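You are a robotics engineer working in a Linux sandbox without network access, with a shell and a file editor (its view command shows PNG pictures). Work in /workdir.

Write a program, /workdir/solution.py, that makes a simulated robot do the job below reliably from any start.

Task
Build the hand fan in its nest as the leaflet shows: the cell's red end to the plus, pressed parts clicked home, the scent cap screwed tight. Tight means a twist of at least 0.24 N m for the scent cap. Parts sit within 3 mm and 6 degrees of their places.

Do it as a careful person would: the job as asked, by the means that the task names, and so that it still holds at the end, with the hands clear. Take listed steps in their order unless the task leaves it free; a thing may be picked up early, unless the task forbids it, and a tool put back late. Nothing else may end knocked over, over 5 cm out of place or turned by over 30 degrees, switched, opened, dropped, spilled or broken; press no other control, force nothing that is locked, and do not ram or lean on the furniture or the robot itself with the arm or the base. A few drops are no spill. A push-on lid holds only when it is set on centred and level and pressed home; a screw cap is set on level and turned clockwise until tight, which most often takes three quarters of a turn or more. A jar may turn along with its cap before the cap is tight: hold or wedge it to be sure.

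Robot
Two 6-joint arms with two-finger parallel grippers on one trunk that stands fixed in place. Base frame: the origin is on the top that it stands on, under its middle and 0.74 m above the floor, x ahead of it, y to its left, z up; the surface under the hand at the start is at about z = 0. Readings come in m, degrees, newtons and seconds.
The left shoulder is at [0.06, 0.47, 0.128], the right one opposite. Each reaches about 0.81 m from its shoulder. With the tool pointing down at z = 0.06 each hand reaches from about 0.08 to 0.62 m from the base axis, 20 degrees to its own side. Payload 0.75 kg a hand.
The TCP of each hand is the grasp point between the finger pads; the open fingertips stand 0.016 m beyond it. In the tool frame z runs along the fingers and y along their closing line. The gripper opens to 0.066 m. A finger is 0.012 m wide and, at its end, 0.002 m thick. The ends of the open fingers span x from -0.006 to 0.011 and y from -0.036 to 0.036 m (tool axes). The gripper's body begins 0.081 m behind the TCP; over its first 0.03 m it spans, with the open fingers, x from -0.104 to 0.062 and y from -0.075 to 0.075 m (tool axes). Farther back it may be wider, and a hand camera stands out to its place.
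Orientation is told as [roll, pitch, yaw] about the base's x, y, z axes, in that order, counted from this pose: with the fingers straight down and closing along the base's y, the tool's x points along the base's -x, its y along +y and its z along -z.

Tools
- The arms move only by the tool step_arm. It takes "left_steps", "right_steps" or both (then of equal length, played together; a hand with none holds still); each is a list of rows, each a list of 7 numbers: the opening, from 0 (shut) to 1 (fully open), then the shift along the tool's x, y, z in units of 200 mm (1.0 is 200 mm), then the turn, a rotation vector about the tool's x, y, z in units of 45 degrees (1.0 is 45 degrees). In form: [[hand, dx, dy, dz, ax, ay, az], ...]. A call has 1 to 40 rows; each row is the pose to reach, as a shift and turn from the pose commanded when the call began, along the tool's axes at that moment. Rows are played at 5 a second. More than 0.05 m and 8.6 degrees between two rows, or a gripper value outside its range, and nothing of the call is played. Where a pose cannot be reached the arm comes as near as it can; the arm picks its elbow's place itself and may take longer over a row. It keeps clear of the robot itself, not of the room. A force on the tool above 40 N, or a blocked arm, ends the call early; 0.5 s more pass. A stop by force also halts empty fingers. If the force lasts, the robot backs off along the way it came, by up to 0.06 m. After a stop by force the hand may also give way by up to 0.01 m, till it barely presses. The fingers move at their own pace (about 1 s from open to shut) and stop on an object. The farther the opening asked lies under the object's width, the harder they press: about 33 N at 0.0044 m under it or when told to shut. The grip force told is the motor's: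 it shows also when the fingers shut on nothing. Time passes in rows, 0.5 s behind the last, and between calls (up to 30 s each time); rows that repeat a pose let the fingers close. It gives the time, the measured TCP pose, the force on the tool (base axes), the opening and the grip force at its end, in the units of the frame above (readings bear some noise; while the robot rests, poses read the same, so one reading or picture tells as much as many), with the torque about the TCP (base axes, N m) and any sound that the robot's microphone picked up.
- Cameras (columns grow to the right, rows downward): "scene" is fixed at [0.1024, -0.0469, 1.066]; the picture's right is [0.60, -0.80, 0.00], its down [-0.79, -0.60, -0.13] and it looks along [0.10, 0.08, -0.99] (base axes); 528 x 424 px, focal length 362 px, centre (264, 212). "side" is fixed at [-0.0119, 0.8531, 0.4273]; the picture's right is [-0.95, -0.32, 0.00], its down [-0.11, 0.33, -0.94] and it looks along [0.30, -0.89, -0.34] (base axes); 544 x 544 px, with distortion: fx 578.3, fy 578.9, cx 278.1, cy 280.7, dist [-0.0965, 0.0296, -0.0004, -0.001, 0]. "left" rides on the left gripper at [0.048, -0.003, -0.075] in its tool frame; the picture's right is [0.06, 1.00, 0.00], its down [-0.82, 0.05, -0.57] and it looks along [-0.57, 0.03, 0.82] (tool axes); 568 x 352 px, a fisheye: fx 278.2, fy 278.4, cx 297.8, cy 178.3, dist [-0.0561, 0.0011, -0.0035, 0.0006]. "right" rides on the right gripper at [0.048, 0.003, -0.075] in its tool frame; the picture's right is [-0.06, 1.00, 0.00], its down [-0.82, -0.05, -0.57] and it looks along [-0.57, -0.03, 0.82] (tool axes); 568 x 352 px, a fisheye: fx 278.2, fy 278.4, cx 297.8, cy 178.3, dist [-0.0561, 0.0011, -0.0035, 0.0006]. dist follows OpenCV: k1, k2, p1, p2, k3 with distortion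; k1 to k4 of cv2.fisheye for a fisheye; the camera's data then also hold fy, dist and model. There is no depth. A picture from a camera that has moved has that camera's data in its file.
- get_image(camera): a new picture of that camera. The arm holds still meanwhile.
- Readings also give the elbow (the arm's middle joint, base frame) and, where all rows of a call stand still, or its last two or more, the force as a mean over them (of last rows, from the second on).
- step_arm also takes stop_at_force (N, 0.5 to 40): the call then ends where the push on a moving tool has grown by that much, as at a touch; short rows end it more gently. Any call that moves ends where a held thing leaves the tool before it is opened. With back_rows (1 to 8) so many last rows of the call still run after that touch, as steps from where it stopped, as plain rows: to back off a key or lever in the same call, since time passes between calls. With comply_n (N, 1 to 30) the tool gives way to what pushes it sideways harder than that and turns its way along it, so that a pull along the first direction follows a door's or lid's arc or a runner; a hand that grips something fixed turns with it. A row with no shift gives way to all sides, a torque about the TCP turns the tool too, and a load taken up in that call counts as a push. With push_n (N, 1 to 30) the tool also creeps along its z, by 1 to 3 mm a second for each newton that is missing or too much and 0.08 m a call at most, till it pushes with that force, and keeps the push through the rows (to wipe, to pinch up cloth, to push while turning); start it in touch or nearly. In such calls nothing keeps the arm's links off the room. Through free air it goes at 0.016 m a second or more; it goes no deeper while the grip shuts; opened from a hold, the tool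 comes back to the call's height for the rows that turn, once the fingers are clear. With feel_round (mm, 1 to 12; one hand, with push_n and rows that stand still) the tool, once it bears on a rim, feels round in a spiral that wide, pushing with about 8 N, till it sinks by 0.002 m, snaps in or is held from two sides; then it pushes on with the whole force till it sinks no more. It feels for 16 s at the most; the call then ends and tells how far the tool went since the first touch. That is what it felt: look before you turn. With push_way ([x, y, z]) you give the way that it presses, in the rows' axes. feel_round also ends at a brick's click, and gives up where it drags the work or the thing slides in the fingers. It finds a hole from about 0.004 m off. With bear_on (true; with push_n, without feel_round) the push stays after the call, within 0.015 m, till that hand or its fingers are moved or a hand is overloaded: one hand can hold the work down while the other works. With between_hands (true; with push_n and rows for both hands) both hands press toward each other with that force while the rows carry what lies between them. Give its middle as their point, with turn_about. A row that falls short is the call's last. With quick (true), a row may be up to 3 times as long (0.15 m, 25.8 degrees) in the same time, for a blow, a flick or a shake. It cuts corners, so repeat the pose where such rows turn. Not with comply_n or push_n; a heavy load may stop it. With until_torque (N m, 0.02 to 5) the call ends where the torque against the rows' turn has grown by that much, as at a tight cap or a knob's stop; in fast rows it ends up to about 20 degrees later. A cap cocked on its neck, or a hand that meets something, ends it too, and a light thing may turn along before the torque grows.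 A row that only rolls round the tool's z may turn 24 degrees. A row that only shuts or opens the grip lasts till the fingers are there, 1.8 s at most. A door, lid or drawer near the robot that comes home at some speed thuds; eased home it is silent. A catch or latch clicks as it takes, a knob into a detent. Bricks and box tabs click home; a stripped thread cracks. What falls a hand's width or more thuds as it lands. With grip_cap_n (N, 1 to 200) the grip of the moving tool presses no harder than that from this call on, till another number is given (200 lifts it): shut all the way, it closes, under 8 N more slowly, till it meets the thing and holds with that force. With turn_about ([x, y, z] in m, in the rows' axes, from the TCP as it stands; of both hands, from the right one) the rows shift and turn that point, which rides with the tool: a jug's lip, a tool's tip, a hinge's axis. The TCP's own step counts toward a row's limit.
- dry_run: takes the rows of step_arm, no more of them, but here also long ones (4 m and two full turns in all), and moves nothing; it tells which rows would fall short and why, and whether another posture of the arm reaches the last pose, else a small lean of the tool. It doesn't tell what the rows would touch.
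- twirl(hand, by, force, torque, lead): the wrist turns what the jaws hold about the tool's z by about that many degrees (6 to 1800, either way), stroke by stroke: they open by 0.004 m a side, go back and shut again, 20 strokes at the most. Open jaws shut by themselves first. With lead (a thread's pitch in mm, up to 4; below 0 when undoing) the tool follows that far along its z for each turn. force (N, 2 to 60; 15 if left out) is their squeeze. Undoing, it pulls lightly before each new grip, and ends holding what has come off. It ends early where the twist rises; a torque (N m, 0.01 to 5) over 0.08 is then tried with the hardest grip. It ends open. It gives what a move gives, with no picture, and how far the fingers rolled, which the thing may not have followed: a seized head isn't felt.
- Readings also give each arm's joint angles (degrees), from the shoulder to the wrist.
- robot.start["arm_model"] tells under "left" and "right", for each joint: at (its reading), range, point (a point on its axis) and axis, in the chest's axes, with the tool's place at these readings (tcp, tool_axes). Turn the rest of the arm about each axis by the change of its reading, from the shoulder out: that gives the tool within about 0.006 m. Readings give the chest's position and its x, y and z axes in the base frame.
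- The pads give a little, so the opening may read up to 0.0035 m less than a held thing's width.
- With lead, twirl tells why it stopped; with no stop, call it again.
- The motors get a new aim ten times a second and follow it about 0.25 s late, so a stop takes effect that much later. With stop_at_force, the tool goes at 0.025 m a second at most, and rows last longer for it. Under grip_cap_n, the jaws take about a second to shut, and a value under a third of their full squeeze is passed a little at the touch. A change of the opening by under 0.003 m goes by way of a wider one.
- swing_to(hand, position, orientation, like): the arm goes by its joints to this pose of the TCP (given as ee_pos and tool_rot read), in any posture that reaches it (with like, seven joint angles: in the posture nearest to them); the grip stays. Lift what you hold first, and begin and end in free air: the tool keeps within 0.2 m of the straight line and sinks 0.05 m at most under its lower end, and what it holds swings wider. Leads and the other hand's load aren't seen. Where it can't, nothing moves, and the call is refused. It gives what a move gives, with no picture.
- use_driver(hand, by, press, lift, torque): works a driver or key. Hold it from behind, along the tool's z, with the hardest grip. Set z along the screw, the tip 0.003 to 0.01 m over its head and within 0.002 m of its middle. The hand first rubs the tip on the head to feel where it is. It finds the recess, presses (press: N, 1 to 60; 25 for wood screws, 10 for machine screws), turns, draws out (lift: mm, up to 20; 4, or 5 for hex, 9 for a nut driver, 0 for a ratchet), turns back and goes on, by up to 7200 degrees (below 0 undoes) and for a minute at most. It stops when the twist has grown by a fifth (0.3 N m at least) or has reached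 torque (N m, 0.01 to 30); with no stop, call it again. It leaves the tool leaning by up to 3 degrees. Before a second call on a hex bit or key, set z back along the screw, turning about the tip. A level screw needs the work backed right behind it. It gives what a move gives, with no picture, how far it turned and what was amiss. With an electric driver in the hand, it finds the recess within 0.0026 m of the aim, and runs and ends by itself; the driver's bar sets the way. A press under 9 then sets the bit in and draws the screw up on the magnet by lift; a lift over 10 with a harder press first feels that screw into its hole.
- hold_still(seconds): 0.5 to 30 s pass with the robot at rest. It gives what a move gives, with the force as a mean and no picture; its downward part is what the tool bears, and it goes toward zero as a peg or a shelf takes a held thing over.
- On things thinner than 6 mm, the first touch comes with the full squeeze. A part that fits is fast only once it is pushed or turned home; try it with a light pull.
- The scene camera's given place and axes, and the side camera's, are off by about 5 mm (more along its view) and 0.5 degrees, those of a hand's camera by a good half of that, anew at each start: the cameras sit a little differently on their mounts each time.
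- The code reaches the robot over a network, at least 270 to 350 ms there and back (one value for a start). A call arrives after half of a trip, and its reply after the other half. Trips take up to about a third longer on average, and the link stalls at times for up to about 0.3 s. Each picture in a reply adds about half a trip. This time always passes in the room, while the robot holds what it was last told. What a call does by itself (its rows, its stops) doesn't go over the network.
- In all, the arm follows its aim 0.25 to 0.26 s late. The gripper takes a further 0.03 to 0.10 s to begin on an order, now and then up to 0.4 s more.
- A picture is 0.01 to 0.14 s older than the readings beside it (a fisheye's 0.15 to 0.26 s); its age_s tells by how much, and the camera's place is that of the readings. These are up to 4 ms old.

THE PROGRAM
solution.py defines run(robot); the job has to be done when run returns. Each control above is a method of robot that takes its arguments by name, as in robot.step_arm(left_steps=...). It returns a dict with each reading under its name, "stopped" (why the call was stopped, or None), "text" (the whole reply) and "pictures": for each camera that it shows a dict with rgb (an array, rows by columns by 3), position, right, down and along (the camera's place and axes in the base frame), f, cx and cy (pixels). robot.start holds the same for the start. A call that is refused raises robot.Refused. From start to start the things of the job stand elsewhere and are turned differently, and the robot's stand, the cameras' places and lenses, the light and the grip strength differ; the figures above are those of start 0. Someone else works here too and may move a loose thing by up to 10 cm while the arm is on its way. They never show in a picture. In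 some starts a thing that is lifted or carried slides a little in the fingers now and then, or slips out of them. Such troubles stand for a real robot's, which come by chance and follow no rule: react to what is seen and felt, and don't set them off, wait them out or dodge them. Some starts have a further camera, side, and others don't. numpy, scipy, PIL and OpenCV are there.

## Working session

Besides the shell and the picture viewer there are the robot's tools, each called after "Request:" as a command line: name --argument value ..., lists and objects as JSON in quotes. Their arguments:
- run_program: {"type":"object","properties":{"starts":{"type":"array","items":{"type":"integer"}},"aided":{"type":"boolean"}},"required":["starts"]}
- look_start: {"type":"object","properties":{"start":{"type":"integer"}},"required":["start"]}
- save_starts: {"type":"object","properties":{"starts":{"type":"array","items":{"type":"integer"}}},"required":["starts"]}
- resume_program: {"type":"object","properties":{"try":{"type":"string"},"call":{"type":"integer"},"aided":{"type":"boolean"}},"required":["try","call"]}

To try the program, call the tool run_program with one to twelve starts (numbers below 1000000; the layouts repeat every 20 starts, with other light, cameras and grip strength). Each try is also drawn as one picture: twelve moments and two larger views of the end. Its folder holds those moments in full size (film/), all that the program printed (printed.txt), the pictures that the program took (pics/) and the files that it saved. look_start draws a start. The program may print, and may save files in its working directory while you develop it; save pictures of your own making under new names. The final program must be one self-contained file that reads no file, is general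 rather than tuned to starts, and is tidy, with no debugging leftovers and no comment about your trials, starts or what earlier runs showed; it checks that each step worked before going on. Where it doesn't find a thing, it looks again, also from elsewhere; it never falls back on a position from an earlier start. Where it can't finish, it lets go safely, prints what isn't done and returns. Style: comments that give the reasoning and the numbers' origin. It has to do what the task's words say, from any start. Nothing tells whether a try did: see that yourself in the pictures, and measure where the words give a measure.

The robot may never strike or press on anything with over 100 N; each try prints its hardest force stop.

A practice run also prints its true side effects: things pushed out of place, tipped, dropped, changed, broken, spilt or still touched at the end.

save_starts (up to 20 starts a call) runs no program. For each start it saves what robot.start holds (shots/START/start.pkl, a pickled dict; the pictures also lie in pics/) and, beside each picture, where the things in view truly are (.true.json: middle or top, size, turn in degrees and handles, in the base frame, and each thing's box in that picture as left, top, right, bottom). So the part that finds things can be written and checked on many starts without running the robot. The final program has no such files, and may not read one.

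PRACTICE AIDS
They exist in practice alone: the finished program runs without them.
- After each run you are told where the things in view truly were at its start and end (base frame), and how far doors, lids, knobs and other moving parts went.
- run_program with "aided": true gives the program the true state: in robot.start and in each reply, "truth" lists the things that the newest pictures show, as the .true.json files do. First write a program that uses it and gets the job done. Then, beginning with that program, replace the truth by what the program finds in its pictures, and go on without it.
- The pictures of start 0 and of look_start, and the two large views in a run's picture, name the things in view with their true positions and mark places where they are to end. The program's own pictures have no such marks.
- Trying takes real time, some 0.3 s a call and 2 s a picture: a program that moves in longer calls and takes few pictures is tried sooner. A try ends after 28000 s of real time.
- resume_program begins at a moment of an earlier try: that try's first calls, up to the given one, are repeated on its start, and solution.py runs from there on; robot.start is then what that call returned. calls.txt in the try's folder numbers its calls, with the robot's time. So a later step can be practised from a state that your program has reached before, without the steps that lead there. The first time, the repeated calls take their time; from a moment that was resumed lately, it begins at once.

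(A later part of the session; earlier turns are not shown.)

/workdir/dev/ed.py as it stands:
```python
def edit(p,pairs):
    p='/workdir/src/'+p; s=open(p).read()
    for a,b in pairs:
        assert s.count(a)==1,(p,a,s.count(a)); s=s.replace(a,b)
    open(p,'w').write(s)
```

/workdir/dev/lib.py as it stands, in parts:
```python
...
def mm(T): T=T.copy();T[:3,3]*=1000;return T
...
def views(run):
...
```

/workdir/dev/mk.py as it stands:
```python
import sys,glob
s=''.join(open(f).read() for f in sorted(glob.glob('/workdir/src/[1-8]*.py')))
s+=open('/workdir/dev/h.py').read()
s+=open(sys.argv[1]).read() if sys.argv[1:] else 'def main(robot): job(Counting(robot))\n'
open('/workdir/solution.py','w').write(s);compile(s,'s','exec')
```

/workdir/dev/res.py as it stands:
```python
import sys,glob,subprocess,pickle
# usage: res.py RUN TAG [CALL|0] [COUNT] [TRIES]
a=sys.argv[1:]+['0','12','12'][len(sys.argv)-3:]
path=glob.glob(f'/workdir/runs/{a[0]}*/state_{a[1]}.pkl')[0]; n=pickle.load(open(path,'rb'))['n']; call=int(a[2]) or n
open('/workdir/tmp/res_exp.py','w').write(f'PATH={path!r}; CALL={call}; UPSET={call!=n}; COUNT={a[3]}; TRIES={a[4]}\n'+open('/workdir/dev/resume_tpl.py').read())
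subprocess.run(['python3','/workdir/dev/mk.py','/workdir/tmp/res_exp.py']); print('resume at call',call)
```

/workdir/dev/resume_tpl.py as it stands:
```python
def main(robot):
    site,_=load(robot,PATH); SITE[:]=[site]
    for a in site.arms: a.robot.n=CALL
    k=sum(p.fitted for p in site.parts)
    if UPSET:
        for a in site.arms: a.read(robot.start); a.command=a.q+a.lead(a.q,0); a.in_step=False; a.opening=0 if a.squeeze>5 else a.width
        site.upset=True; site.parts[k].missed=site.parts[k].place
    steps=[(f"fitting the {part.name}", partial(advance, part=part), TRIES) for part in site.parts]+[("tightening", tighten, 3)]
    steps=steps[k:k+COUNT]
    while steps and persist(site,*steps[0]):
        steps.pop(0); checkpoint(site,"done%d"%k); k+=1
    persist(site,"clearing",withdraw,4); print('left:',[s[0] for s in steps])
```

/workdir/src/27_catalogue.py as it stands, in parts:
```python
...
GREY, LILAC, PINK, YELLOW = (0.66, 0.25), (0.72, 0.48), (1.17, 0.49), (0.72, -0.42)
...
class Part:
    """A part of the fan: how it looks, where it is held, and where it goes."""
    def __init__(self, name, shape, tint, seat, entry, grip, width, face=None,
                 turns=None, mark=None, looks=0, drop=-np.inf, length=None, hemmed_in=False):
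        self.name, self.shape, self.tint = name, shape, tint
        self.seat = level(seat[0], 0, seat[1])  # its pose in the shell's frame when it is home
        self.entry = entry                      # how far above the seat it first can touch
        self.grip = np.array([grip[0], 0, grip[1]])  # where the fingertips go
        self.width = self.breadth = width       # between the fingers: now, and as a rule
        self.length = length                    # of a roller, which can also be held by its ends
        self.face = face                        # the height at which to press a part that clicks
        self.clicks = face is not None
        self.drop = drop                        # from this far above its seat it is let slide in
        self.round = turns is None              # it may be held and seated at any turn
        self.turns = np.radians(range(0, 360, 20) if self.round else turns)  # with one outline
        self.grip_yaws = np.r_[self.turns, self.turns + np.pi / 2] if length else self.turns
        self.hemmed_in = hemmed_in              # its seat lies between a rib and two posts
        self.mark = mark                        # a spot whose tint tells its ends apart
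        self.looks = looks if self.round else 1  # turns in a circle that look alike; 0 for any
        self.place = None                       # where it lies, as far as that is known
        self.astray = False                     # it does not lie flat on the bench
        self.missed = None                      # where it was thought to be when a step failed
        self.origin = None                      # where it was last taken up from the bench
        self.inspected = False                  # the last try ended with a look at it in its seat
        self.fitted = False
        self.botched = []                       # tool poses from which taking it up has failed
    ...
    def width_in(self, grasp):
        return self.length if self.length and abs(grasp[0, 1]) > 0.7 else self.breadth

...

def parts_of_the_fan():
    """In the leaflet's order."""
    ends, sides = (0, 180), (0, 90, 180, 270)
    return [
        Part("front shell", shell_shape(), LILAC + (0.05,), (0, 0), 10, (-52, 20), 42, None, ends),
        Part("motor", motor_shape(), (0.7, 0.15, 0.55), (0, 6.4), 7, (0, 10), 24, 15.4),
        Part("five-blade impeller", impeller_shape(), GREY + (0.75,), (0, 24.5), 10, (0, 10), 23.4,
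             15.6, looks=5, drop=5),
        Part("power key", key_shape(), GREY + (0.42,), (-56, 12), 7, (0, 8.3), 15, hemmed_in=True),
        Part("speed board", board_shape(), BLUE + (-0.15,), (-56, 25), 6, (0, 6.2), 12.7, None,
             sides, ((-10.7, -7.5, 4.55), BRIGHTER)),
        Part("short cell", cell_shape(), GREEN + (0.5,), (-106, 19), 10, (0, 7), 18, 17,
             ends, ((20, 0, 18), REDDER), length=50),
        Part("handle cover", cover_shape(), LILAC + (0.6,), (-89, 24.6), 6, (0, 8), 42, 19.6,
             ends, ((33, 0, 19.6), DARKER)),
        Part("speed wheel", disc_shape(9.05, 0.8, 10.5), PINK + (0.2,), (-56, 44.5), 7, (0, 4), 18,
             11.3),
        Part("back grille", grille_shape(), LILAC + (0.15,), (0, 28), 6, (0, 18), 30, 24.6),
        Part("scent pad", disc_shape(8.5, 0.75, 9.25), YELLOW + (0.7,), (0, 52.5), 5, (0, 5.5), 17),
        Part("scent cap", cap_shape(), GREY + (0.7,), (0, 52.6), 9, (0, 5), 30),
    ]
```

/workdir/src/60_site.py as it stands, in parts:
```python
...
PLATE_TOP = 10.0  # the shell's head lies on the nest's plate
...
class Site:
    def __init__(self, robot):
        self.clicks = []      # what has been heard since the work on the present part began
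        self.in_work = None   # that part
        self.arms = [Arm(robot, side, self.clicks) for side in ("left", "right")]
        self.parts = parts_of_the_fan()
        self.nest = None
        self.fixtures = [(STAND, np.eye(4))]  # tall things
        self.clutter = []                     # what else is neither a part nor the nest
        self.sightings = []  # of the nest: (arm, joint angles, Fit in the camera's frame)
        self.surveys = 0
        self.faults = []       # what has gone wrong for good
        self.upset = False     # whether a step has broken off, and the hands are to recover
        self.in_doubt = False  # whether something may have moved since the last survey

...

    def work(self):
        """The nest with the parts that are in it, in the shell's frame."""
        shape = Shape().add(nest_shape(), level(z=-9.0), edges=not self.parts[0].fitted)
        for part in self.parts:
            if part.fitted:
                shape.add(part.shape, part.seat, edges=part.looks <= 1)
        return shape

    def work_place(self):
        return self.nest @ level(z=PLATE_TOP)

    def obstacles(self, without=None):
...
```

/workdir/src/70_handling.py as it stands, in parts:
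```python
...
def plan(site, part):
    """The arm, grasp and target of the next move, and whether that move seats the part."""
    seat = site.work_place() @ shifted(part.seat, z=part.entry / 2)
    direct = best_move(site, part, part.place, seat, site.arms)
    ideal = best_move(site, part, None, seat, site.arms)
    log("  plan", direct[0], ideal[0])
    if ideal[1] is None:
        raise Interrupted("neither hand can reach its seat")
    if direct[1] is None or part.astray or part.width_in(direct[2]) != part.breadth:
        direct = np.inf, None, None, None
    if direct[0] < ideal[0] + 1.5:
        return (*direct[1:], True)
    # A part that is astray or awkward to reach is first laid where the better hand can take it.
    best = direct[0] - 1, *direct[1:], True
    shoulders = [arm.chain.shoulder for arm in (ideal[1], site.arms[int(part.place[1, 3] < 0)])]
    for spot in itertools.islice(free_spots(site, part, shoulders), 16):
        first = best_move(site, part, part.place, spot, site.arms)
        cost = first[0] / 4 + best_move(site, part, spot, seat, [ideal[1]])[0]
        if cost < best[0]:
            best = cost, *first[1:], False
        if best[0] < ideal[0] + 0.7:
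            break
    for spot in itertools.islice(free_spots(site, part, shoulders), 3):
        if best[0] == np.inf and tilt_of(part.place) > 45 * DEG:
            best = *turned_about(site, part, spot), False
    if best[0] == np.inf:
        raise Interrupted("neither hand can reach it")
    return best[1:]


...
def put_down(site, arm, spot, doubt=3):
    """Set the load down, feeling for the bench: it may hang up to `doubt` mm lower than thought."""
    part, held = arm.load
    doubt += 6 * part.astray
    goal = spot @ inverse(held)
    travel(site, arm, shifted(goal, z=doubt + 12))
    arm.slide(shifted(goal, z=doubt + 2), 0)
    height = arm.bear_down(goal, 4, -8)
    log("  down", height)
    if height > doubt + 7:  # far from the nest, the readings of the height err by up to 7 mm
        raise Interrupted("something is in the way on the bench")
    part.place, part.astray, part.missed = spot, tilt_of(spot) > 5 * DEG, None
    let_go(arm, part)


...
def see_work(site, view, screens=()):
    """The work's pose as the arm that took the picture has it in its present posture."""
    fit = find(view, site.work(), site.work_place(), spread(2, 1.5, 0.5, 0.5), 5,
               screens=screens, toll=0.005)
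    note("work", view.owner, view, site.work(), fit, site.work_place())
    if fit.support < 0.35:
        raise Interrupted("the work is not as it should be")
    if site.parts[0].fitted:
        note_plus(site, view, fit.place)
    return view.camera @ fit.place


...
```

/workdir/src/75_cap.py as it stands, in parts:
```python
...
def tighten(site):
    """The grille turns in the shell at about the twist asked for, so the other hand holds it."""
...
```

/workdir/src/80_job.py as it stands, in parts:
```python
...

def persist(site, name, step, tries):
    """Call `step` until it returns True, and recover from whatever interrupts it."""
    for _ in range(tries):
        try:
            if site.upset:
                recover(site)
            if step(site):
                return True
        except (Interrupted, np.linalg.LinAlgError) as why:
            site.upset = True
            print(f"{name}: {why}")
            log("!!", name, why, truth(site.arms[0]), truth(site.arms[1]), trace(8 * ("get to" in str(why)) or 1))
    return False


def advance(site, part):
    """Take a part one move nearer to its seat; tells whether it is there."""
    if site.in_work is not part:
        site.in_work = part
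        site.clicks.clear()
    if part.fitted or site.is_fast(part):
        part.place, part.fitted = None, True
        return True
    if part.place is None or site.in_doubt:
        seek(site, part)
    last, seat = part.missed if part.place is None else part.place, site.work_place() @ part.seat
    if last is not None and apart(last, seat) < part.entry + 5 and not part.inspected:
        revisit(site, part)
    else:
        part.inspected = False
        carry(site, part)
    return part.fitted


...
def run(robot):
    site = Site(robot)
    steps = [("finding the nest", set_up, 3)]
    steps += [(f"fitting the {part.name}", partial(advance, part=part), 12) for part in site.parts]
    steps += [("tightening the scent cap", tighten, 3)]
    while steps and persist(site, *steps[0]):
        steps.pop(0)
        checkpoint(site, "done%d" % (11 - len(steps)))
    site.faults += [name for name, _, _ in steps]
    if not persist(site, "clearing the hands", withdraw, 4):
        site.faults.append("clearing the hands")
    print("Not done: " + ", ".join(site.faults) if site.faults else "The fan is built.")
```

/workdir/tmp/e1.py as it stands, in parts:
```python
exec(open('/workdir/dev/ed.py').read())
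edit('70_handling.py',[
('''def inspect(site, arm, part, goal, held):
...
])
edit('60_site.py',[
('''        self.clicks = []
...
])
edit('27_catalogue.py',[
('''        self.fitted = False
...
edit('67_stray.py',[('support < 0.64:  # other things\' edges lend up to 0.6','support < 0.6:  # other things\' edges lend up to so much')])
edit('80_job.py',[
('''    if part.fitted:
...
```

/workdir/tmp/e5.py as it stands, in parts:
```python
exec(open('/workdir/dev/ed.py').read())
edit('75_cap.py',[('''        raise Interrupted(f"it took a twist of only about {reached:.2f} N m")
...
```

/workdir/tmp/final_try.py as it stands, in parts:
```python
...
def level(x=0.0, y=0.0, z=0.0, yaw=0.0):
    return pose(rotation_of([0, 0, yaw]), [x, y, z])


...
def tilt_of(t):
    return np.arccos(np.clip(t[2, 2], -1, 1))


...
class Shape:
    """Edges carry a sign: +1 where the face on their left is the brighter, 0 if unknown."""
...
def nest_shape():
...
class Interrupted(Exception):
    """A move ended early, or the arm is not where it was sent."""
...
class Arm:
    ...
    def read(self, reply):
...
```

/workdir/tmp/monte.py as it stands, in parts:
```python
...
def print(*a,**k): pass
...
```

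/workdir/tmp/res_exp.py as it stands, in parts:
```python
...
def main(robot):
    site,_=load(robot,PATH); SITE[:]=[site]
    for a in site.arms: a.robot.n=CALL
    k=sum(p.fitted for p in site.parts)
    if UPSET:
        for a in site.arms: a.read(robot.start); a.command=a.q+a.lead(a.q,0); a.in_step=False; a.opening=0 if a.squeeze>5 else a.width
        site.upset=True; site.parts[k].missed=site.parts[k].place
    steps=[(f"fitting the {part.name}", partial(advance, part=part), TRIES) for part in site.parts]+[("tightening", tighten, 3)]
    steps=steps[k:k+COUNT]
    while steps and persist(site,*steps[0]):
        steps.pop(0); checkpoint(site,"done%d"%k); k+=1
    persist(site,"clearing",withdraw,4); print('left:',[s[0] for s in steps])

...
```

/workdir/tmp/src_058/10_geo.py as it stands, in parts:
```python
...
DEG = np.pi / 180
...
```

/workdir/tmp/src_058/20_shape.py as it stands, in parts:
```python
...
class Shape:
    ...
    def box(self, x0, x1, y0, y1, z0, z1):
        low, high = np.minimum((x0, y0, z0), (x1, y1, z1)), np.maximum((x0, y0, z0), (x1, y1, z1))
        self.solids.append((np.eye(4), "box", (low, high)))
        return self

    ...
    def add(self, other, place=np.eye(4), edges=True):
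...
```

```bash
cd /workdir; cat src/20_shape.py src/25_parts.py; sed -n '/^class View/,$p' src/30_vision.py
```

```text
# --------------------------------------------------------------------------------------
# Shapes: the edges by which a thing is measured, and the solids that hide edges and
# that the hand must keep clear of.
# --------------------------------------------------------------------------------------

BRIM = 2  # sign of a top face's edge: brighter than the wall under it, where that is seen


class Shape:
    """Edges carry a sign: +1 where the face on their left is the brighter, 0 if unknown."""

    def __init__(self):
        self.edges = np.zeros((0, 7))  # point, direction, sign
        self.drums = []                # (frame, radius, z0, z1): outlines depend on the view
        self.solids = []               # (frame, kind, sizes)
        self.box_of = (0,)             # number of solids, and their bounds

    def curve(self, points, sign=0):
        points = np.asarray(points, float)
        middles = (points[1:] + points[:-1]) / 2
        rows = np.c_[middles, unit(np.diff(points, axis=0)), np.full(len(middles), sign)]
        self.edges = np.vstack([self.edges, rows])
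        return self

    def line(self, a, b, sign=0, step=2.0):
        count = int(np.linalg.norm(np.subtract(b, a)) / step + 1.37)
        return self.curve(np.linspace(a, b, count + 1), sign)

    def oblong(self, x0, x1, y0, y1, z, sign=0, step=2.0):
        corners = [(x0, y0, z), (x1, y0, z), (x1, y1, z), (x0, y1, z)]
        for a, b in zip(corners, corners[1:] + corners[:1]):
            self.line(a, b, sign, step)
        return self

    def ring(self, radius, z, sign=0, at=(0, 0), step=2.0, arc=(0, 360)):
        count = max(8, int(radius * (arc[1] - arc[0]) * DEG / step + 0.37))
        angles = (arc[0] + (arc[1] - arc[0]) * (np.arange(count) + 0.5) / count) * DEG
        c, s, zero = np.cos(angles), np.sin(angles), np.zeros(count)
        rows = np.c_[at[0] + radius * c, at[1] + radius * s, zero + z, -s, c, zero, zero + sign]
        self.edges = np.vstack([self.edges, rows])
        return self

    def box(self, x0, x1, y0, y1, z0, z1):
        low, high = np.minimum((x0, y0, z0), (x1, y1, z1)), np.maximum((x0, y0, z0), (x1, y1, z1))
        self.solids.append((np.eye(4), "box", (low, high)))
        return self

    def tube(self, inner, outer, z0, z1, at=(0, 0), outline=False):
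        self.solids.append((level(*at), "tube", (inner, outer, z0, z1)))
        if outline:
            self.drums.append((level(*at), outer, z0, z1))
        return self

    def lattice(self, outer, z0, z1):
        """Blades or spokes: they take up room but hide little."""
        self.solids.append((np.eye(4), "lattice", (0, outer, z0, z1)))
        return self

    def add(self, other, place=np.eye(4), edges=True):
        if edges:
            e = other.edges
            moved = np.c_[apply(place, e[:, :3]), e[:, 3:6] @ place[:3, :3].T, e[:, 6]]
            self.edges = np.vstack([self.edges, moved])
            self.drums += [(place @ frame, *rest) for frame, *rest in other.drums]
        self.solids += [(place @ frame, *rest) for frame, *rest in other.solids]
        return self

    def edges_from(self, eye):
        """All edges, with the two outlines of each drum as they appear from `eye`."""
        rows = [self.edges.copy()]
        sign, view = rows[0][:, 6], eye - self.edges[:, :3]
        wall_seen = sign * (view[:, 0] * self.edges[:, 4] - view[:, 1] * self.edges[:, 3]) > 0
        sign[:] = np.where(np.abs(sign) == BRIM, np.sign(sign) * wall_seen, sign)
        for frame, radius, z0, z1 in self.drums:
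            x, y, _ = apply(inverse(frame), eye)
            half = np.arccos(min(1.0, radius / max(np.hypot(x, y), 1e-6)))
            count = int((z1 - z0) / 1.5 + 1.37)
            heights = z0 + (z1 - z0) * (np.arange(count) + 0.5) / count
            for angle in np.arctan2(y, x) + np.array([half, -half]):
                points = np.c_[np.tile(radius * np.array([np.cos(angle), np.sin(angle)]),
                                       (count, 1)), heights]
                rows.append(np.c_[apply(frame, points), np.tile(frame[:3, 2], (count, 1)),
                                  np.zeros(count)])
        return np.vstack(rows)

    def hides(self, points, eye):
        """Which points lie behind a solid. Solids are shrunk so as not to hide their own edges."""
        hidden, skin = np.zeros(len(points), bool), 0.25
        for frame, kind, sizes in self.solids:
            if kind == "lattice":
                continue
            back = inverse(frame)
            start = apply(back, points)
            way = apply(back, eye) - start
            way[np.abs(way) < 1e-9] = 1e-9
            if kind == "box":
                a, b = (sizes[0] + skin - start) / way, (sizes[1] - skin - start) / way
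                enter, leave = np.minimum(a, b).max(1), np.maximum(a, b).min(1)
                hidden |= np.maximum(enter, 0) < np.minimum(leave, 1)
                continue
            inner, outer, z0, z1 = sizes
            a, b = (z0 + skin - start[:, 2]) / way[:, 2], (z1 - skin - start[:, 2]) / way[:, 2]
            speed = (way[:, :2] ** 2).sum(1)
            nearest = -(start[:, :2] * way[:, :2]).sum(1) / speed
            miss = ((start[:, :2] + nearest[:, None] * way[:, :2]) ** 2).sum(1)
            chord = np.sqrt(np.maximum((outer - skin) ** 2 - miss, 0) / speed)
            enter = np.maximum.reduce([np.minimum(a, b), nearest - chord, 0 * a])
            leave = np.minimum.reduce([np.maximum(a, b), nearest + chord, 0 * a + 1])
            bore = np.sqrt(np.maximum((inner + skin * (inner > 0)) ** 2 - miss, 0) / speed)
            hidden |= (enter < leave) & ((enter < nearest - bore) | (leave > nearest + bore))
        return hidden

    def bounds(self):
        """Opposite corners of a box around all solids."""
        if self.box_of[0] != len(self.solids):
            corners = []
            for frame, kind, sizes in self.solids:
                low, high = sizes if kind == "box" else ((-sizes[1], -sizes[1], sizes[2]),
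                                                         (sizes[1], sizes[1], sizes[3]))
                corners += list(apply(frame, list(itertools.product(*zip(low, high)))))
            self.box_of = len(self.solids), np.min(corners, 0), np.max(corners, 0)
        return self.box_of[1:]

    def distance(self, points):
        """Distance from each point to the nearest solid; below 0 inside one."""
        least = np.full(len(points), np.inf)
        for frame, kind, sizes in self.solids:
            p = apply(inverse(frame), points)
            if kind == "box":
                out = np.maximum(sizes[0] - p, p - sizes[1])
            else:
                inner, outer, z0, z1 = sizes
                r = np.hypot(p[:, 0], p[:, 1])
                out = np.c_[np.maximum(r - outer, inner - r if inner else -np.inf),
                            np.maximum(z0 - p[:, 2], p[:, 2] - z1)]
            least = np.minimum(least, np.linalg.norm(np.maximum(out, 0), axis=1)
                               + np.minimum(out.max(1), 0))
        return least


# The sizes below were measured in close-ups of the parts from several sides. Each part's
# origin is on the table under it; the shell's and the nest's is the middle of the head,
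# with the handle along -x.

def nest_shape():
    plate = -150.8, 52.2, -52.2, 52.2
    s = Shape().oblong(*plate, 8.6, step=4).box(*plate, 0, 8.6)
    s.ring(42.3, 17.3, step=3).ring(35.2, 17.3, step=3).tube(35.2, 42.3, 8.6, 17.3)
    s.box(-128.7, -108.4, -22, 22, 8.6, 23)
    for side in (1, -1):
        s.line((-128.7, side * 28.2, 32.2), (-108.4, side * 28.2, 32.2))
        s.box(-128.7, -108.4, side * 22, side * 28.2, 8.6, 32.2)
    for x in (-128.7, -108.4):
        s.line((x, -20, 23), (x, 20, 23))
    return s


def shell_shape():
    s = Shape().ring(35.1, 34, BRIM, arc=(-140, 140)).ring(31.95, 34, -1).ring(35.1, 1.4, step=3)
    s.tube(31.95, 35.1, 0, 34, outline=True).tube(0, 32, 0, 4)
    s.ring(16.65, 13, 1).ring(11.9, 13, -1).tube(12.3, 16.6, 4, 13)            # motor seat
    s.line((-37.5, 21, 34), (-37.5, -21, 34), 1).box(-37.5, -32, -21, 21, 14, 34)  # neck
    s.line((-140, 21, 30.2), (-140, -21, 30.2), BRIM)
    s.line((-137.7, 18.8, 30.2), (-137.7, -18.8, 30.2), -1)
    s.box(-140, -137.7, -21, 21, 17, 30.2).box(-140, -37.5, -19, 19, 14, 16.8)
    for side in (1, -1):
        s.line((-40, side * 21.1, 30.2), (-140, side * 21.1, 30.2), side * BRIM)
        s.line((-40, side * 18.8, 30.2), (-137.7, side * 18.8, 30.2), -side)
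        s.line((-40, side * 21.1, 17.9), (-140, side * 21.1, 17.9), step=4)
        s.box(-140, -37.5, side * 18.8, side * 21.1, 17.9, 30.2)
        s.tube(0, 2.8, 17, 25, at=(-47, side * 11)).tube(0, 1.5, 25, 31, at=(-47, side * 11))
        for x in (-126, -90):                                                  # cell cradles
            s.oblong(x, x + 4.2, *sorted((side * 9.65, side * 12.15)), 27.1, 1)
            s.box(x, x + 4.2, side * 9.65, side * 12.15, 17, 27.1)
    s.ring(8.55, 17.9, 1, at=(-56, 0)).ring(5.05, 17.9, -1, at=(-56, 0))        # key hole
    s.oblong(-70, -66.9, -13, 13, 25.05, 1).box(-70, -66.9, -13, 13, 17, 25)    # board rib
    for x0, x1 in ((-133.8, -132), (-80.9, -78.05)):                           # contacts
        s.oblong(x0, x1, -5.1, 5.1, 29.6).box(x0, x1, -5.1, 5.1, 17, 29.6)
    return s


def motor_shape():
    """Its bare side mirrors the bench, so only the dark foot and the top make edges."""
    s = Shape().ring(12, 15.4, BRIM, step=1.2).ring(12, 1, -1).tube(0, 12, 0, 15.4)
    s.ring(3.65, 16.6, step=1.2).tube(0, 3.65, 15.4, 16.6)
    return s.tube(0, 1.45, 16.6, 26.6, outline=True).ring(1.45, 26.6, 1)


def impeller_shape():
    s = Shape().ring(11.7, 15.6, BRIM, step=1.5).tube(0, 11.7, 0, 15.6).lattice(28.7, 2, 9.3)
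    t = np.linspace(0, 1, 9)[:, None]
    parabola = np.hstack([(1 - t) * (1 - 2 * t), 4 * t * (1 - t), t * (2 * t - 1)])
    # A blade's high edge, tip and low edge, each through three (radius, degrees, z) points.
    outline = ([(13, -1.1, 9.4), (19.4, 1.9, 9.3), (25.85, 12.5, 9.5)],
               [(25.85, 12.5, 9.5), (28.7, -15.6, 7.2), (26.15, -43.7, 2.5)],
               [(26.15, -43.7, 2.5), (19.6, -47.5, 2.5), (13, -49.6, 2.4)])
    for blade, points in itertools.product(range(5), outline):
        radius, angle, z = (parabola @ points).T
        angle = (angle + 72 * blade) * DEG
        s.curve(np.c_[radius * np.cos(angle), radius * np.sin(angle), z - 0.4], -1)
    return s


def key_shape():
    s = Shape().ring(7.5, 12, step=1).ring(7.5, 5.4, step=1).ring(4.7, 0, step=1)
    return s.tube(0, 7.5, 5.4, 12, outline=True).tube(0, 4.7, 0, 5.4, outline=True)


def board_shape():
    s = Shape().oblong(-14, 14, -15, 15, 1.65, BRIM, 1.5).oblong(-14, 14, -15, 15, 0, -1, 1.5)
    s.box(-14, 14, -15, 15, 0, 1.65)
    for y in (-11, 11):                                                        # pin holes
        s.oblong(7.2, 10.8, y - 1.8, y + 1.8, 1.65, -BRIM, 1.2)
    for sides, top, sign in (((-6.35, 6.35, -6.35, 6.35), 10.75, 1),           # pot
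                             ((-13.2, -8.2, -12, -3), 4.55, 1),                # plug
                             ((-12.85, -8.4, 3.8, 12.45), 3, 0)):              # chip
        s.oblong(*sides, top, sign, 1.3).box(*sides, 1.65, top)
    s.tube(0, 3.75, 10.75, 19.4, outline=True).tube(0, 2.7, 19.4, 26.1, outline=True)
    return s.ring(2.7, 26.1, 1, step=1.2)


def cell_shape():
    """The red end points along +x."""
    s = Shape().tube(0, 9.05, -24.7, 23.8, outline=True)
    for z in (-24.7, 15.8, 23.8):
        s.ring(9.05, z, step=1.2)
    return Shape().add(s, pose(rotation_of([0, 90 * DEG, 0]), [0, 0, 9]))


def cover_shape():
    s = Shape().oblong(-51, 51, -21, 21, 5.6, step=3).box(-51, 51, -21, 21, 5.6, 15.75)
    s.box(-49.9, 49.1, -18, 18, 15.75, 19.6).box(-48, 48, -18.5, 18.5, 0, 5.6)
    s.oblong(28.55, 37.35, -4.4, 4.4, 19.6, -BRIM, 1)
    for side, end in ((1, 49.1), (-1, -49.9)):
        s.line((51, side * 21, 15.75), (-51, side * 21, 15.75), side * BRIM, 3)
        s.line((end, -14, 19.6), (end, 14, 19.6), side * BRIM)
        s.line((side * 51, -18, 17.8), (side * 51, 18, 17.8), side * BRIM)
    return s


def grille_shape():
    s = Shape().ring(35.1, 16.1, BRIM).ring(30.05, 16.1, -1).ring(35.1, 6.1)
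    s.tube(30.05, 35.1, 6.1, 16.1, outline=True).tube(29, 31.5, 0, 6.1).lattice(30, 12, 16)
    s.ring(15.1, 24.6, 1).tube(0, 15.1, 14, 24.6, outline=True)
    return s.ring(11.55, 29.15, 1).ring(9.55, 29.15, -1).tube(9.55, 11.55, 24.6, 29.15)


def disc_shape(radius, low, high):
    """Both rims are rounded off; `low` and `high` are where the straight side ends."""
    s = Shape().ring(radius, high, BRIM, step=1.2).ring(radius, low, step=1.5)
    return s.tube(0, radius, 0, high, outline=True)


def cap_shape():
    """Like the motor's, its side is a mirror."""
    return Shape().ring(14.95, 12.2, BRIM, step=1.2).tube(0, 14.95, 0, 12.2)
class View:
    """One picture. Poses handed to its methods are those of a shape in the camera's frame."""

    def __init__(self, picture, camera):
        self.lens = Lens(picture)
        self.camera = camera  # the camera's pose in the base frame
        self.rgb = np.asarray(picture["rgb"])[..., :3]
        self.image = cv2.GaussianBlur(self.rgb.astype(np.float32), (0, 0), 0.6)
        self.usable = np.zeros(self.rgb.shape[:2], np.uint8)
        self.usable[3:-3, 3:-3] = 1

    def shows(self, points):
        pixels = self.lens.project(points)
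        return (sample(self.usable, pixels, cv2.INTER_NEAREST) > 0) & (points[..., 2] > 10)

    def tints(self, points):
        """Log red over green, blue over green, and green at some points, less the mat's own.

        The green mat fills most of any picture of the bench, and so cancels cast and brightness.
        """
        logs = np.log(self.image + 12)
        tints = np.dstack([logs[..., 0] - logs[..., 1], logs[..., 2] - logs[..., 1], logs[..., 1]])
        mat = (tints[..., 0] < -0.3) & (tints[..., 1] < 0) & (self.usable > 0)
        mat = np.median(tints[mat], 0) if mat.sum() > 500 else (-0.66, -0.26, 4.7)
        return sample(tints, self.lens.project(points)) - mat

    def visible_edges(self, shape, place, screens=()):
        """The shape's edges that neither it nor the (shape, pose) pairs in `screens` hide."""
        eye = inverse(place)[:3, 3]
        edges = shape.edges_from(eye)
        edges = edges[self.shows(apply(place, edges[:, :3]))]
        edges = edges[~shape.hides(edges[:, :3], eye)]
        for other, other_place in screens:
            back = inverse(other_place)
            edges = edges[~other.hides(apply(back @ place, edges[:, :3]), back[:3, 3])]
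        return edges

    def trace(self, edges, place):
        """Pixels of the edges, and unit normals that point to each edge's left face."""
        points = apply(place, edges[:, :3])
        pixels = self.lens.project(points)
        along = unit(self.lens.project(points + 0.1 * edges[:, 3:6] @ place[:3, :3].T) - pixels)
        return pixels, np.c_[along[:, 1], -along[:, 0]]

    def steps(self, pixels, normals, signs, reach):
        """Offset and height of the best colour step within `reach` px along each normal."""
        offsets = np.arange(-reach - 1, reach + 1.01, 0.5)
        line = pixels[:, None] + normals[:, None] * offsets[:, None]
        along = normals[:, None, ::-1] * (1.2, -1.2)
        profile = sum(sample(self.image, line + k * along) for k in (-1, 0, 1)) / 3
        slope = profile[:, 2:] - profile[:, :-2]
        height = np.linalg.norm(slope, axis=2) / np.sqrt(3)
        offsets, middle = offsets[2:-2], height[:, 1:-1]
        merit = np.sqrt(middle) * np.exp(-0.5 * (offsets / (0.7 * reach)) ** 2)
        merit *= (middle >= height[:, 2:]) & (middle > height[:, :-2])
        merit *= slope[:, 1:-1].sum(2) * signs[:, None] >= 0
        best, rows = merit.argmax(1), np.arange(len(pixels))
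        a, b, c = (height[rows, best + k] for k in range(3))
        peak = np.clip(0.25 * (a - c) / np.minimum(a - 2 * b + c, -1e-6), -0.25, 0.25)
        return offsets[best] + peak, np.where(merit.max(1) > 0, b, 0)

    def refine(self, shape, place, prior, covariance, screens=(), reaches=(5, 4, 3, 2, 2)):
        """Gauss-Newton fit of the edges from `place` on, held by a Gaussian prior."""
        stiffness = np.linalg.inv(covariance)
        edges = self.visible_edges(shape, place, screens)
        if len(edges) < 8:
            return Fit(prior, covariance, 0.0, len(edges))
        for reach in reaches:
            pixels, normals = self.trace(edges, place)
            offsets, heights = self.steps(pixels, normals, edges[:, 6], reach)
            found = pixels + normals * offsets[:, None]
            # Steps under 2.5 grey levels are grain; from 12 on a step counts in full.
            trust = np.clip((heights - 2.5) / 9.5, 0, 1)
            scale = max(0.4, reach / 5)
            for _ in range(3):
                points = apply(place, edges[:, :3])
                pixels = self.lens.project(points)
                error = ((found - pixels) * normals).sum(1)
                slide = np.stack([((self.lens.project(points + 0.01 * axis) - pixels)
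                                   * normals).sum(1) / 0.01 for axis in place[:3, :3].T], 1)
                jacobian = np.c_[slide, np.cross(edges[:, :3], slide)]
                # Neighbouring samples share their errors, hence twice the scale as deviation.
                weight = trust / (1 + (error / scale) ** 2) / (2 * scale) ** 2
                normal = jacobian.T @ (jacobian * weight[:, None]) + stiffness
                pull = jacobian.T @ (weight * error) - stiffness @ to_twist(inverse(prior) @ place)
                place = place @ from_twist(np.linalg.solve(normal, pull))
        # A few edges fit almost anywhere, so fewer than 25 cannot give full support.
        support = np.sum((np.abs(error) < 0.9) & (heights > 4)) / max(len(edges), 25)
        return Fit(place, np.linalg.inv(normal), support, len(edges))

    def search(self, shape, place, reach, yaws=(0.0,), screens=(), keep=3):
        """The level shifts (within `reach` mm) and turns of `place` that meet the most edges."""
        blurred = cv2.GaussianBlur(self.image, (0, 0), 1.1)
        gradient = np.dstack([cv2.Sobel(blurred, cv2.CV_32F, 1, 0) / 8,
                              cv2.Sobel(blurred, cv2.CV_32F, 0, 1) / 8])
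        pitch = 2.0 * np.linalg.norm(place[:3, 3]) / self.lens.focal[0]  # 2 px on the shape
        line = np.arange(-(reach // pitch), reach // pitch + 1) * pitch
        shifts = np.array([(x, y, 0) for x in line for y in line])
        results = []
        for yaw in yaws:
            turned = place @ level(yaw=yaw)
            edges = self.visible_edges(shape, turned, screens)
            if len(edges) < 8:
                continue
            edges = edges[::len(edges) // 120 + 1]
            _, normals = self.trace(edges, turned)
            pixels = self.lens.project(apply(turned, edges[:, :3])
                                       + (shifts @ place[:3, :3].T)[:, None])
            slope = (sample(gradient[..., :3].copy(), pixels) * normals[:, :1]
                     + sample(gradient[..., 3:].copy(), pixels) * normals[:, 1:])
            height = np.linalg.norm(slope, axis=2) * (slope.sum(2) * edges[:, 6] >= 0)
            merit = (height / (height + 10)).mean(1).reshape(len(line), -1).astype(np.float32)
            peaks = np.flatnonzero(merit >= cv2.dilate(merit, np.ones((3, 3))))
            for index in peaks[np.argsort(-merit.flat[peaks])[:keep]]:
                results.append((merit.flat[index], place @ level(*shifts[index], yaw)))
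        return [found for _, found in sorted(results, key=lambda r: -r[0])[:keep]]
```

```bash
cd /workdir; cp -r src tmp/src_076; cat > tmp/e.py <<'E'
exec(open('/workdir/dev/ed.py').read())
edit('27_catalogue.py',[
('''                 turns=None, mark=None, looks=0, drop=-np.inf, length=None, hemmed_in=False):''',
 '''                 turns=None, mark=None, looks=0, drop=-np.inf, length=None, hemmed_in=False,
                 tips=False):'''),
('''        self.mark = mark                        # a spot''','''        self.tips = tips                        # it will not lie level on the bench
        self.mark = mark                        # a spot'''),
('''def parts_of_the_fan():''','''def fan_as_a_part(shape):
    """The shell with what is in it; the cell's weight tips it onto its handle."""
    return Part("fan", shape, LILAC + (0.25,), (0, 0), 10, (-52, 20), 42, None, (0, 180), tips=True)


def parts_of_the_fan():''')])
edit('60_site.py',[
('''        self.parts = parts_of_the_fan()
''','''        self.parts = parts_of_the_fan()
        self.shell = self.parts[0]
'''),
('''    def work(self):
        """The nest with the parts that are in it, in the shell's frame."""
        shape = Shape().add(nest_shape(), level(z=-9.0), edges=not self.parts[0].fitted)
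        for part in self.parts:
            if part.fitted:
                shape.add(part.shape, part.seat, edges=part.looks <= 1)
        return shape

    def work_place(self):
        return self.nest @ level(z=PLATE_TOP)
''','''    def fan(self):
        """The parts that have been fitted, in the shell's frame."""
        shape = Shape()
        for part in itertools.takewhile(lambda part: part.fitted, self.parts):
            shape.add(part.shape, part.seat, edges=part.looks <= 1)
        return shape

    def work(self):
        return self.fan().add(nest_shape(), level(z=-9.0), edges=not self.parts[0].fitted)

    def work_place(self):
        return self.nest @ level(z=PLATE_TOP)

    def miss_the_fan(self):
        """It lies loose in its nest and may have been moved: it is to be found and seated anew."""
        if self.parts[0].fitted:
            fan = self.parts[0] = fan_as_a_part(self.fan())
            fan.place, fan.missed, fan.astray = self.work_place(), self.work_place(), True
            # Until the next survey, it may be anywhere within 100 mm.
            self.fixtures.append((Shape().box(-240, 135, -135, 135, 0, fan.top), fan.place))
''')])
edit('70_handling.py',[
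('''    if direct[1] is None or part.astray or part.width_in(direct[2]) != part.breadth:''',
 '''    if (direct[1] is None or part.astray and not part.tips
            or part.width_in(direct[2]) != part.breadth):'''),
('''spot, tilt_of(spot) > 5 * DEG, None''','''spot, part.tips or tilt_of(spot) > 5 * DEG, None'''),
('''    if fit.support < 0.35:
        raise Interrupted("the work is not as it should be")''','''    if fit.support < 0.35:
        site.miss_the_fan()
        raise Interrupted("the work is not as it should be")''')])
edit('80_job.py',[
('''def persist(site, name, step, tries):''','''def in_its_nest(site):
    """Take a fan that has been missed one move nearer to its nest; tells whether it is there."""
    if site.parts[0] is not site.shell and advance(site, site.parts[0]):
        site.parts[0] = site.shell
    return site.parts[0] is site.shell


def persist(site, name, step, tries):'''),
('''    if site.in_work is not part:''','''    if part is not site.parts[0] and not in_its_nest(site):
        return False
    if site.in_work is not part:'''),
('''("tightening the scent cap", tighten, 3)''','''("tightening the scent cap", lambda site: in_its_nest(site) and tighten(site), 6)''')])
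E
python3 tmp/e.py
cat > tmp/c.py <<'E'
exec(open('/workdir/dev/lib.py').read())
for f in sorted(glob.glob('/workdir/src/[4-8]*.py')): exec(compile(open(f).read(),f,'exec'))
log=print
V=views('076_start230')
print([(i,v.name,v.call) for i,v in enumerate(V) if 120<i<150])
E
python3 tmp/c.py; sed -n 60,100p dev/lib.py; cat dev/exp_drop2.py
```

```text
[(121, 'scent cap held', 681), (122, 'work', 681), (123, 'survey', 700), (124, 'survey', 703), (125, 'survey', 706), (126, 'survey', 709), (127, 'survey', 712), (128, 'survey', 715), (129, 'survey', 718), (130, 'survey', 721), (131, 'survey', 725), (132, 'survey', 728), (133, 'survey', 731), (134, 'survey', 734), (135, 'survey', 737), (136, 'survey', 740), (137, 'survey', 743), (138, 'survey', 746), (139, 'scent cap', 750), (140, 'scent cap', 753), (141, 'scent cap held', 763), (142, 'scent cap held', 766), (143, 'scent cap held', 769), (144, 'work', 769), (145, 'survey', 789), (146, 'survey', 792), (147, 'survey', 795), (148, 'survey', 798), (149, 'survey', 801)]
        h=l['hand'];T=oldgeo.tool_pose(l['read'],h);v=View(l['pic'],mm(T@MT[h]));v.name=l['name'];v.hand=h;v.tool=mm(T);v.mount=mm(MT[h]);v.l=l
        v.usable[old.finger_mask(oldgeo.Lens(l['pic']),MT[h],l['read'][h+'_width'],v.rgb.shape)]=0;out.append(v)
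    return out
def sweep(vp,sh,x0,x1,y0,y1,z,s=8,grid=10,gam=.8):
    X,Y=np.meshgrid(np.arange(x0,x1,1/s),np.arange(y1,y0,-1/s));P=np.stack([X,Y,X*0+z],-1).reshape(-1,3);acc=0;W=1e-9
    for v,pl in vp:
        C=apply(pl,P);w=v.shows(C)*1.
        if sh is not None: w*=~sh.hides(P,inverse(pl)[:3,3])
        w*=(100/np.linalg.norm(C,axis=1))**3
        acc=acc+sample(v.rgb.astype(np.float32),v.lens.project(C),cv2.INTER_CUBIC)*w[:,None];W=W+w[:,None]
    o=(255*np.clip((acc/W).reshape(X.shape+(3,))[...,::-1]/255,0,1)**gam).astype(np.uint8).copy()
    for x in range(int(np.ceil(x0/grid))*grid,int(x1),grid):
        cv2.putText(o,str(x),(int((x-x0)*s)-8,10),0,.35,(0,255,255),1)
        for y in range(int(np.ceil(y0/grid))*grid,int(y1),grid): cv2.circle(o,(int((x-x0)*s),int((y1-y)*s)),1,(0,255,255),-1)
    cv2.putText(o,f'z={z}',(2,o.shape[0]-5),0,.5,(0,0,255),1)
    return o
for f in sorted(glob.glob('/workdir/src/[4-8]*.py')): exec(compile(open(f).read(),f,'exec'))
def views(run):
    out=[]
    for d in pickle.load(open(glob.glob(f'/workdir/runs/{run}*/views.pkl')[0],'rb')):
        v=View(dict(rgb=d['rgb'],f=1,cx=0,cy=0),d['camera']);v.lens.__dict__.update(d['lens'])
        v.usable=np.unpackbits(d['usable'])[:v.usable.size].reshape(v.usable.shape)
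        for k in d:
            if k not in('rgb','lens','usable'): setattr(v,k,d[k])
        out.append(v)
    return out
PARTS={p.name:p for p in parts_of_the_fan()}
def label(im,t): cv2.putText(im,t,(3,14),0,.5,(0,255,255),1);return im

def log(*a): print(*a)
def note(*a): pass
def survey_data(run):
    st=pickle.load(open(glob.glob(f'/workdir/runs/{run}*/state_sighted.pkl')[0],'rb'))
    class R: pass
    r=R(); r.start=st['start']; site=Site(r)
    for a,d in zip(site.arms,st['arms']): a.__dict__.update(d)
    site.nest=st['nest']; V=[v for v in views(run) if v.name=='survey']; T={}
    for v in V:
        v.arm=site.arms[v.side=='right']; v.raw=v.camera; v.camera=v.arm.tool(v.q)@v.arm.mount
        for t in v.truth: T[t['name']]=t
    return site,V,T
def true_place(t):
    p=level(t['centre'][0]*1000,t['centre'][1]*1000,0,(t['yaw']+(0 if 'impeller' in t['name'] else 90))*DEG)
    return p@level(52.5) if t['name']=='front shell' else p
def upright(p):
    t=TRUTH[p.name]; return (t['tilt']<3 or 'cell' in p.name) and t['centre'][2]*1000<p.top/2+2.5
def drop(site,part,mode,rng):
    arm,grasp,target,final=plan(site,part); park(site,site.arms[arm is site.arms[0]]); pick(site,arm,part,grasp)
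    held=arm.load[1]; here=arm.tool()@held
    if mode=='work' and not final: put_down(site,arm,target); return drop(site,part,mode,rng)
    if mode=='work':
        side=np.sign(arm.sign*1.); end=shifted(target,z=part.entry/2+10); begin=shifted(end,0,side*(65+min(part.radius,35)))
        stop=shifted(end,0,side*rng.uniform(0,55)); what='work'
        travel(site,arm,lifted_clear(site,arm,begin@inverse(held)))
        goal=lifted_clear(site,arm,shifted(stop,z=max(0,50-stop[2,3]))@inverse(held))
    else:
        V=[p for p in site.parts if p is not part and p.place is not None and upright(p)]
        V.sort(key=lambda p:apart(p.place,here)); goal=None
        for v in V:
            a=rng.uniform(0,6.28); d=rng.uniform(0.2,1)*(min(v.radius,35)+min(part.radius,30))
            g=shifted(arm.tool(),*(v.place[:2,3]+d*np.array([np.cos(a),np.sin(a)])-here[:2,3]),50-here[2,3])
            if strain(arm,g)<3 and body_room(g,site.obstacles())>20: goal=g; what=v.name; break
        if goal is None: put_back(site,arm); return True
    path=route(arm,goal,site.obstacles()); arm.follow(path[:-1] or path); arm.opening=part.width+8; arm.load=None
    arm.follow(path[-1:]); arm.jaws(part.width+8); at=(goal@held)[:3,3]
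    arm.slide(shifted(arm.tool(),z=25)); arm.opening=66
    park(site,arm); arm.robot.get_image(camera='scene')
    t=TRUTH[part.name]; c=np.array(t['centre'])*1000
    log('DROP',part.name,'on',what,'from',at.round(),'moved',(c-at)[:2].round(),'z',c[2].round(),'tilt',t['tilt'],'OK' if upright(part) else 'BAD',
        [(p.name,TRUTH[p.name]['tilt']) for p in site.parts if p is not part and p.place is not None and not upright(p)])
    if upright(part) and rng.random()<0.8:
        part.place=true_place(t); return True
    part.missed=goal@held; site.upset=True
    return False
def to_bench(site,part):
    if part.place is None or site.in_doubt: seek(site,part)
    if part.place is None: raise Interrupted('not seen')
    if part.astray:
        arm,grasp,target,final=plan(site,part); log('## stray',part.name,arm.side,'lean',round(tilt_of(grasp@pose(DOWN))/DEG),part.width_in(grasp))
        park(site,site.arms[arm is site.arms[0]]); pick(site,arm,part,grasp); put_down(site,arm,target); park(site,arm)
    site.arms[0].robot.get_image(camera='scene'); t=TRUTH[part.name]
    log('RESULT',brief(t),'OK' if upright(part) else 'BAD',part.place[:3,3]); return True
def main(robot):
    robot=Counting(robot); site=Site(robot); rng=np.random.default_rng(int(robot.start['pictures']['scene']['rgb'].sum()))
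    persist(site,'s',set_up,3); checkpoint(site,'done-1'); k0=int(rng.integers(1,8)); building=True; bad=0
    for k,part in enumerate(site.parts):
        try:
            if site.upset: recover(site)
            for mode in (['work'] if building and k>=k0 else [])+['victim']*(k>=k0):
                if part.place is None or site.in_doubt: break
                if not drop(site,part,mode,rng):
                    bad+=1; ok=persist(site,part.name,partial(to_bench,part=part),3) and (upright(part) or 'pad' in part.name)
                    if not ok: log('RESULT FAIL',brief(TRUTH[part.name])); building=False; break
            if bad>=5: break
            if building and k<10: building=persist(site,part.name,partial(advance,part=part),4)
        except Interrupted as e:
            log('!!',e); site.upset=True
```

```bash
cd /workdir; python3 dev/res.py 076_start230 done9 697 1 3; sed -i 's/site.upset=True; site.parts\[k\].missed=site.parts\[k\].place/site.upset=True; site.parts[k].place=None; site.miss_the_fan()/; s/^    steps=steps\[k:k+COUNT\]/    steps=[("back",in_its_nest,3)]/' tmp/res_exp.py; python3 dev/mk.py tmp/res_exp.py
```

```text
resume at call 697
```

Request:
resume_program --try "076_start230" --call 697

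```text
start 230: the program ran to its end; ended at 1081 s after 101 calls; force stops 0; side effects: none; picture: runs/077_start230/film.png
truly, at the start (base frame, m): front shell middle [0.171, 0.016, 0.017], turned -13.0 degrees; power key middle [0.16, 0.33, 0.006], turned 157.0 degrees; speed board middle [0.243, 0.241, 0.014], turned -33.0 degrees; scent pad middle [0.562, -0.242, 0.005], turned -135.0 degrees; motor middle [0.348, 0.208, 0.014], turned 173.0 degrees; five-blade impeller middle [0.497, 0.367, 0.008], turned 66.0 degrees; short cell middle [0.328, -0.139, 0.009], turned -30.0 degrees; handle cover middle [0.415, -0.05, 0.01], turned -95.0 degrees; speed wheel middle [0.177, -0.275, 0.006], turned 179.0 degrees; back grille middle [0.427, -0.167, 0.015], turned -67.0 degrees; scent cap middle [0.426, -0.262, 0.007], turned -134.0 degrees; short cell rest middle [0.32, -0.075, 0.004], turned 0.0 degrees; three-blade propeller middle [0.384, -0.369, 0.01], turned -70.0 degrees; hand fan leaflet middle [0.589, 0.04, 0.133], turned -90.0 degrees; speed knob middle [0.28, -0.4, 0.007], turned -90.0 degrees; battery lid middle [0.275, -0.485, 0.009], turned -88.0 degrees
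truly, at the end (base frame, m): front shell middle [0.348, 0.04, 0.027], turned -90.0 degrees; power key middle [0.345, 0.04, 0.028], turned 34.0 degrees; speed board middle [0.345, 0.04, 0.049], turned -90.0 degrees; scent pad middle [0.4, 0.04, 0.068], turned 53.0 degrees; motor middle [0.4, 0.04, 0.03], turned 153.0 degrees; five-blade impeller middle [0.401, 0.039, 0.042], turned 29.0 degrees; short cell middle [0.294, 0.04, 0.037], turned -90.0 degrees; handle cover middle [0.311, 0.04, 0.045], turned -90.0 degrees; speed wheel middle [0.345, 0.04, 0.061], turned -162.0 degrees; back grille middle [0.4, 0.04, 0.053], turned -28.0 degrees; scent cap middle [0.233, -0.06, 0.007], turned -75.0 degrees; battery lid middle [0.275, -0.485, 0.009], turned -88.0 degrees; speed knob middle [0.28, -0.4, 0.007], turned -90.0 degrees; three-blade propeller middle [0.384, -0.369, 0.01], turned -70.0 degrees; long cell middle [0.255, -0.595, 0.013], turned -90.0 degrees; long cell middle [0.295, -0.595, 0.013], turned -90.0 degrees
left: []
```

```bash
cd /workdir; cut -c1-170 runs/077_start230/notes.txt
```

```text
   found fan (array([400.45,  37.83]), 0)
      scent cap merit 0.68 [230.  -62.5] [1.   0.97]
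   found scent cap (array([230.53, -59.78]), 0)
  closer [348.    38.13  40.88] sup 0.69 [322.21  13.03  51.06] tilt 0 
  plan 0.04654803741414686 0.021924124575404474
## fan left True lean 0 [400.45  37.83  15.  ]
  v19 l fan sup 0.76 n 752 [-0.42  0.07 -0.01  0.02  0.17  0.11]
  v20 l fan sup 0.73 n 746 [ 0.33  0.03 -0.03  0.04 -0.07  0.02]
  miss [ 0.09 -0.32  0.06] width 40.9 21.6
  v21 l fan held sup 0.75 n 499 [ 0.25  0.06 -0.01  0.13  0.02 -0.08]
  v22 l fan held sup 0.74 n 500 [-0.02 -0.01 -0.   -0.04  0.03  0.02]
  v23 l work sup 0.97 n 39 [ 1.07 -0.82  0.38  0.07  0.17  0.07]
  peck (0, 0) [-0.31 -0.02 12.92]
    F 0 [-0.21 -0.43 11.03] [ 0.2 -2.   1.8] []
    F 0 [-0.01 -0.64  8.83] [ 1.5 -1.9  2.1] []
    F 0 [-0.12 -0.53  7.89] [ 0.9 -1.3  0.9] []
    F 0 [-0.02 -0.51  7.41] [ 0.1 -0.6  2.8] []
    press 2 [-0.23 -0.18  6.09] [-2.2  0.3  6.4] []
    press 2 [-0.55  0.46  5.82] [ 0.6 -2.1  8.9] []
    press 4 [-0.74  0.78  0.71] [-8.   9.9  1.8] []
    press 4 [-0.43  0.38  0.72] [ 7.  -9.1  3.9] []
  v24 l work sup 0.93 n 81 [-1.63 -0.06  0.18 -0.11 -0.11  0.05]
  v25 l seated sup 0.73 n 699 [ 1.55 -0.58  0.61 -0.2   0.62 -0.  ]
== checkpoint done10 call 797
cpu 30.425415392
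```

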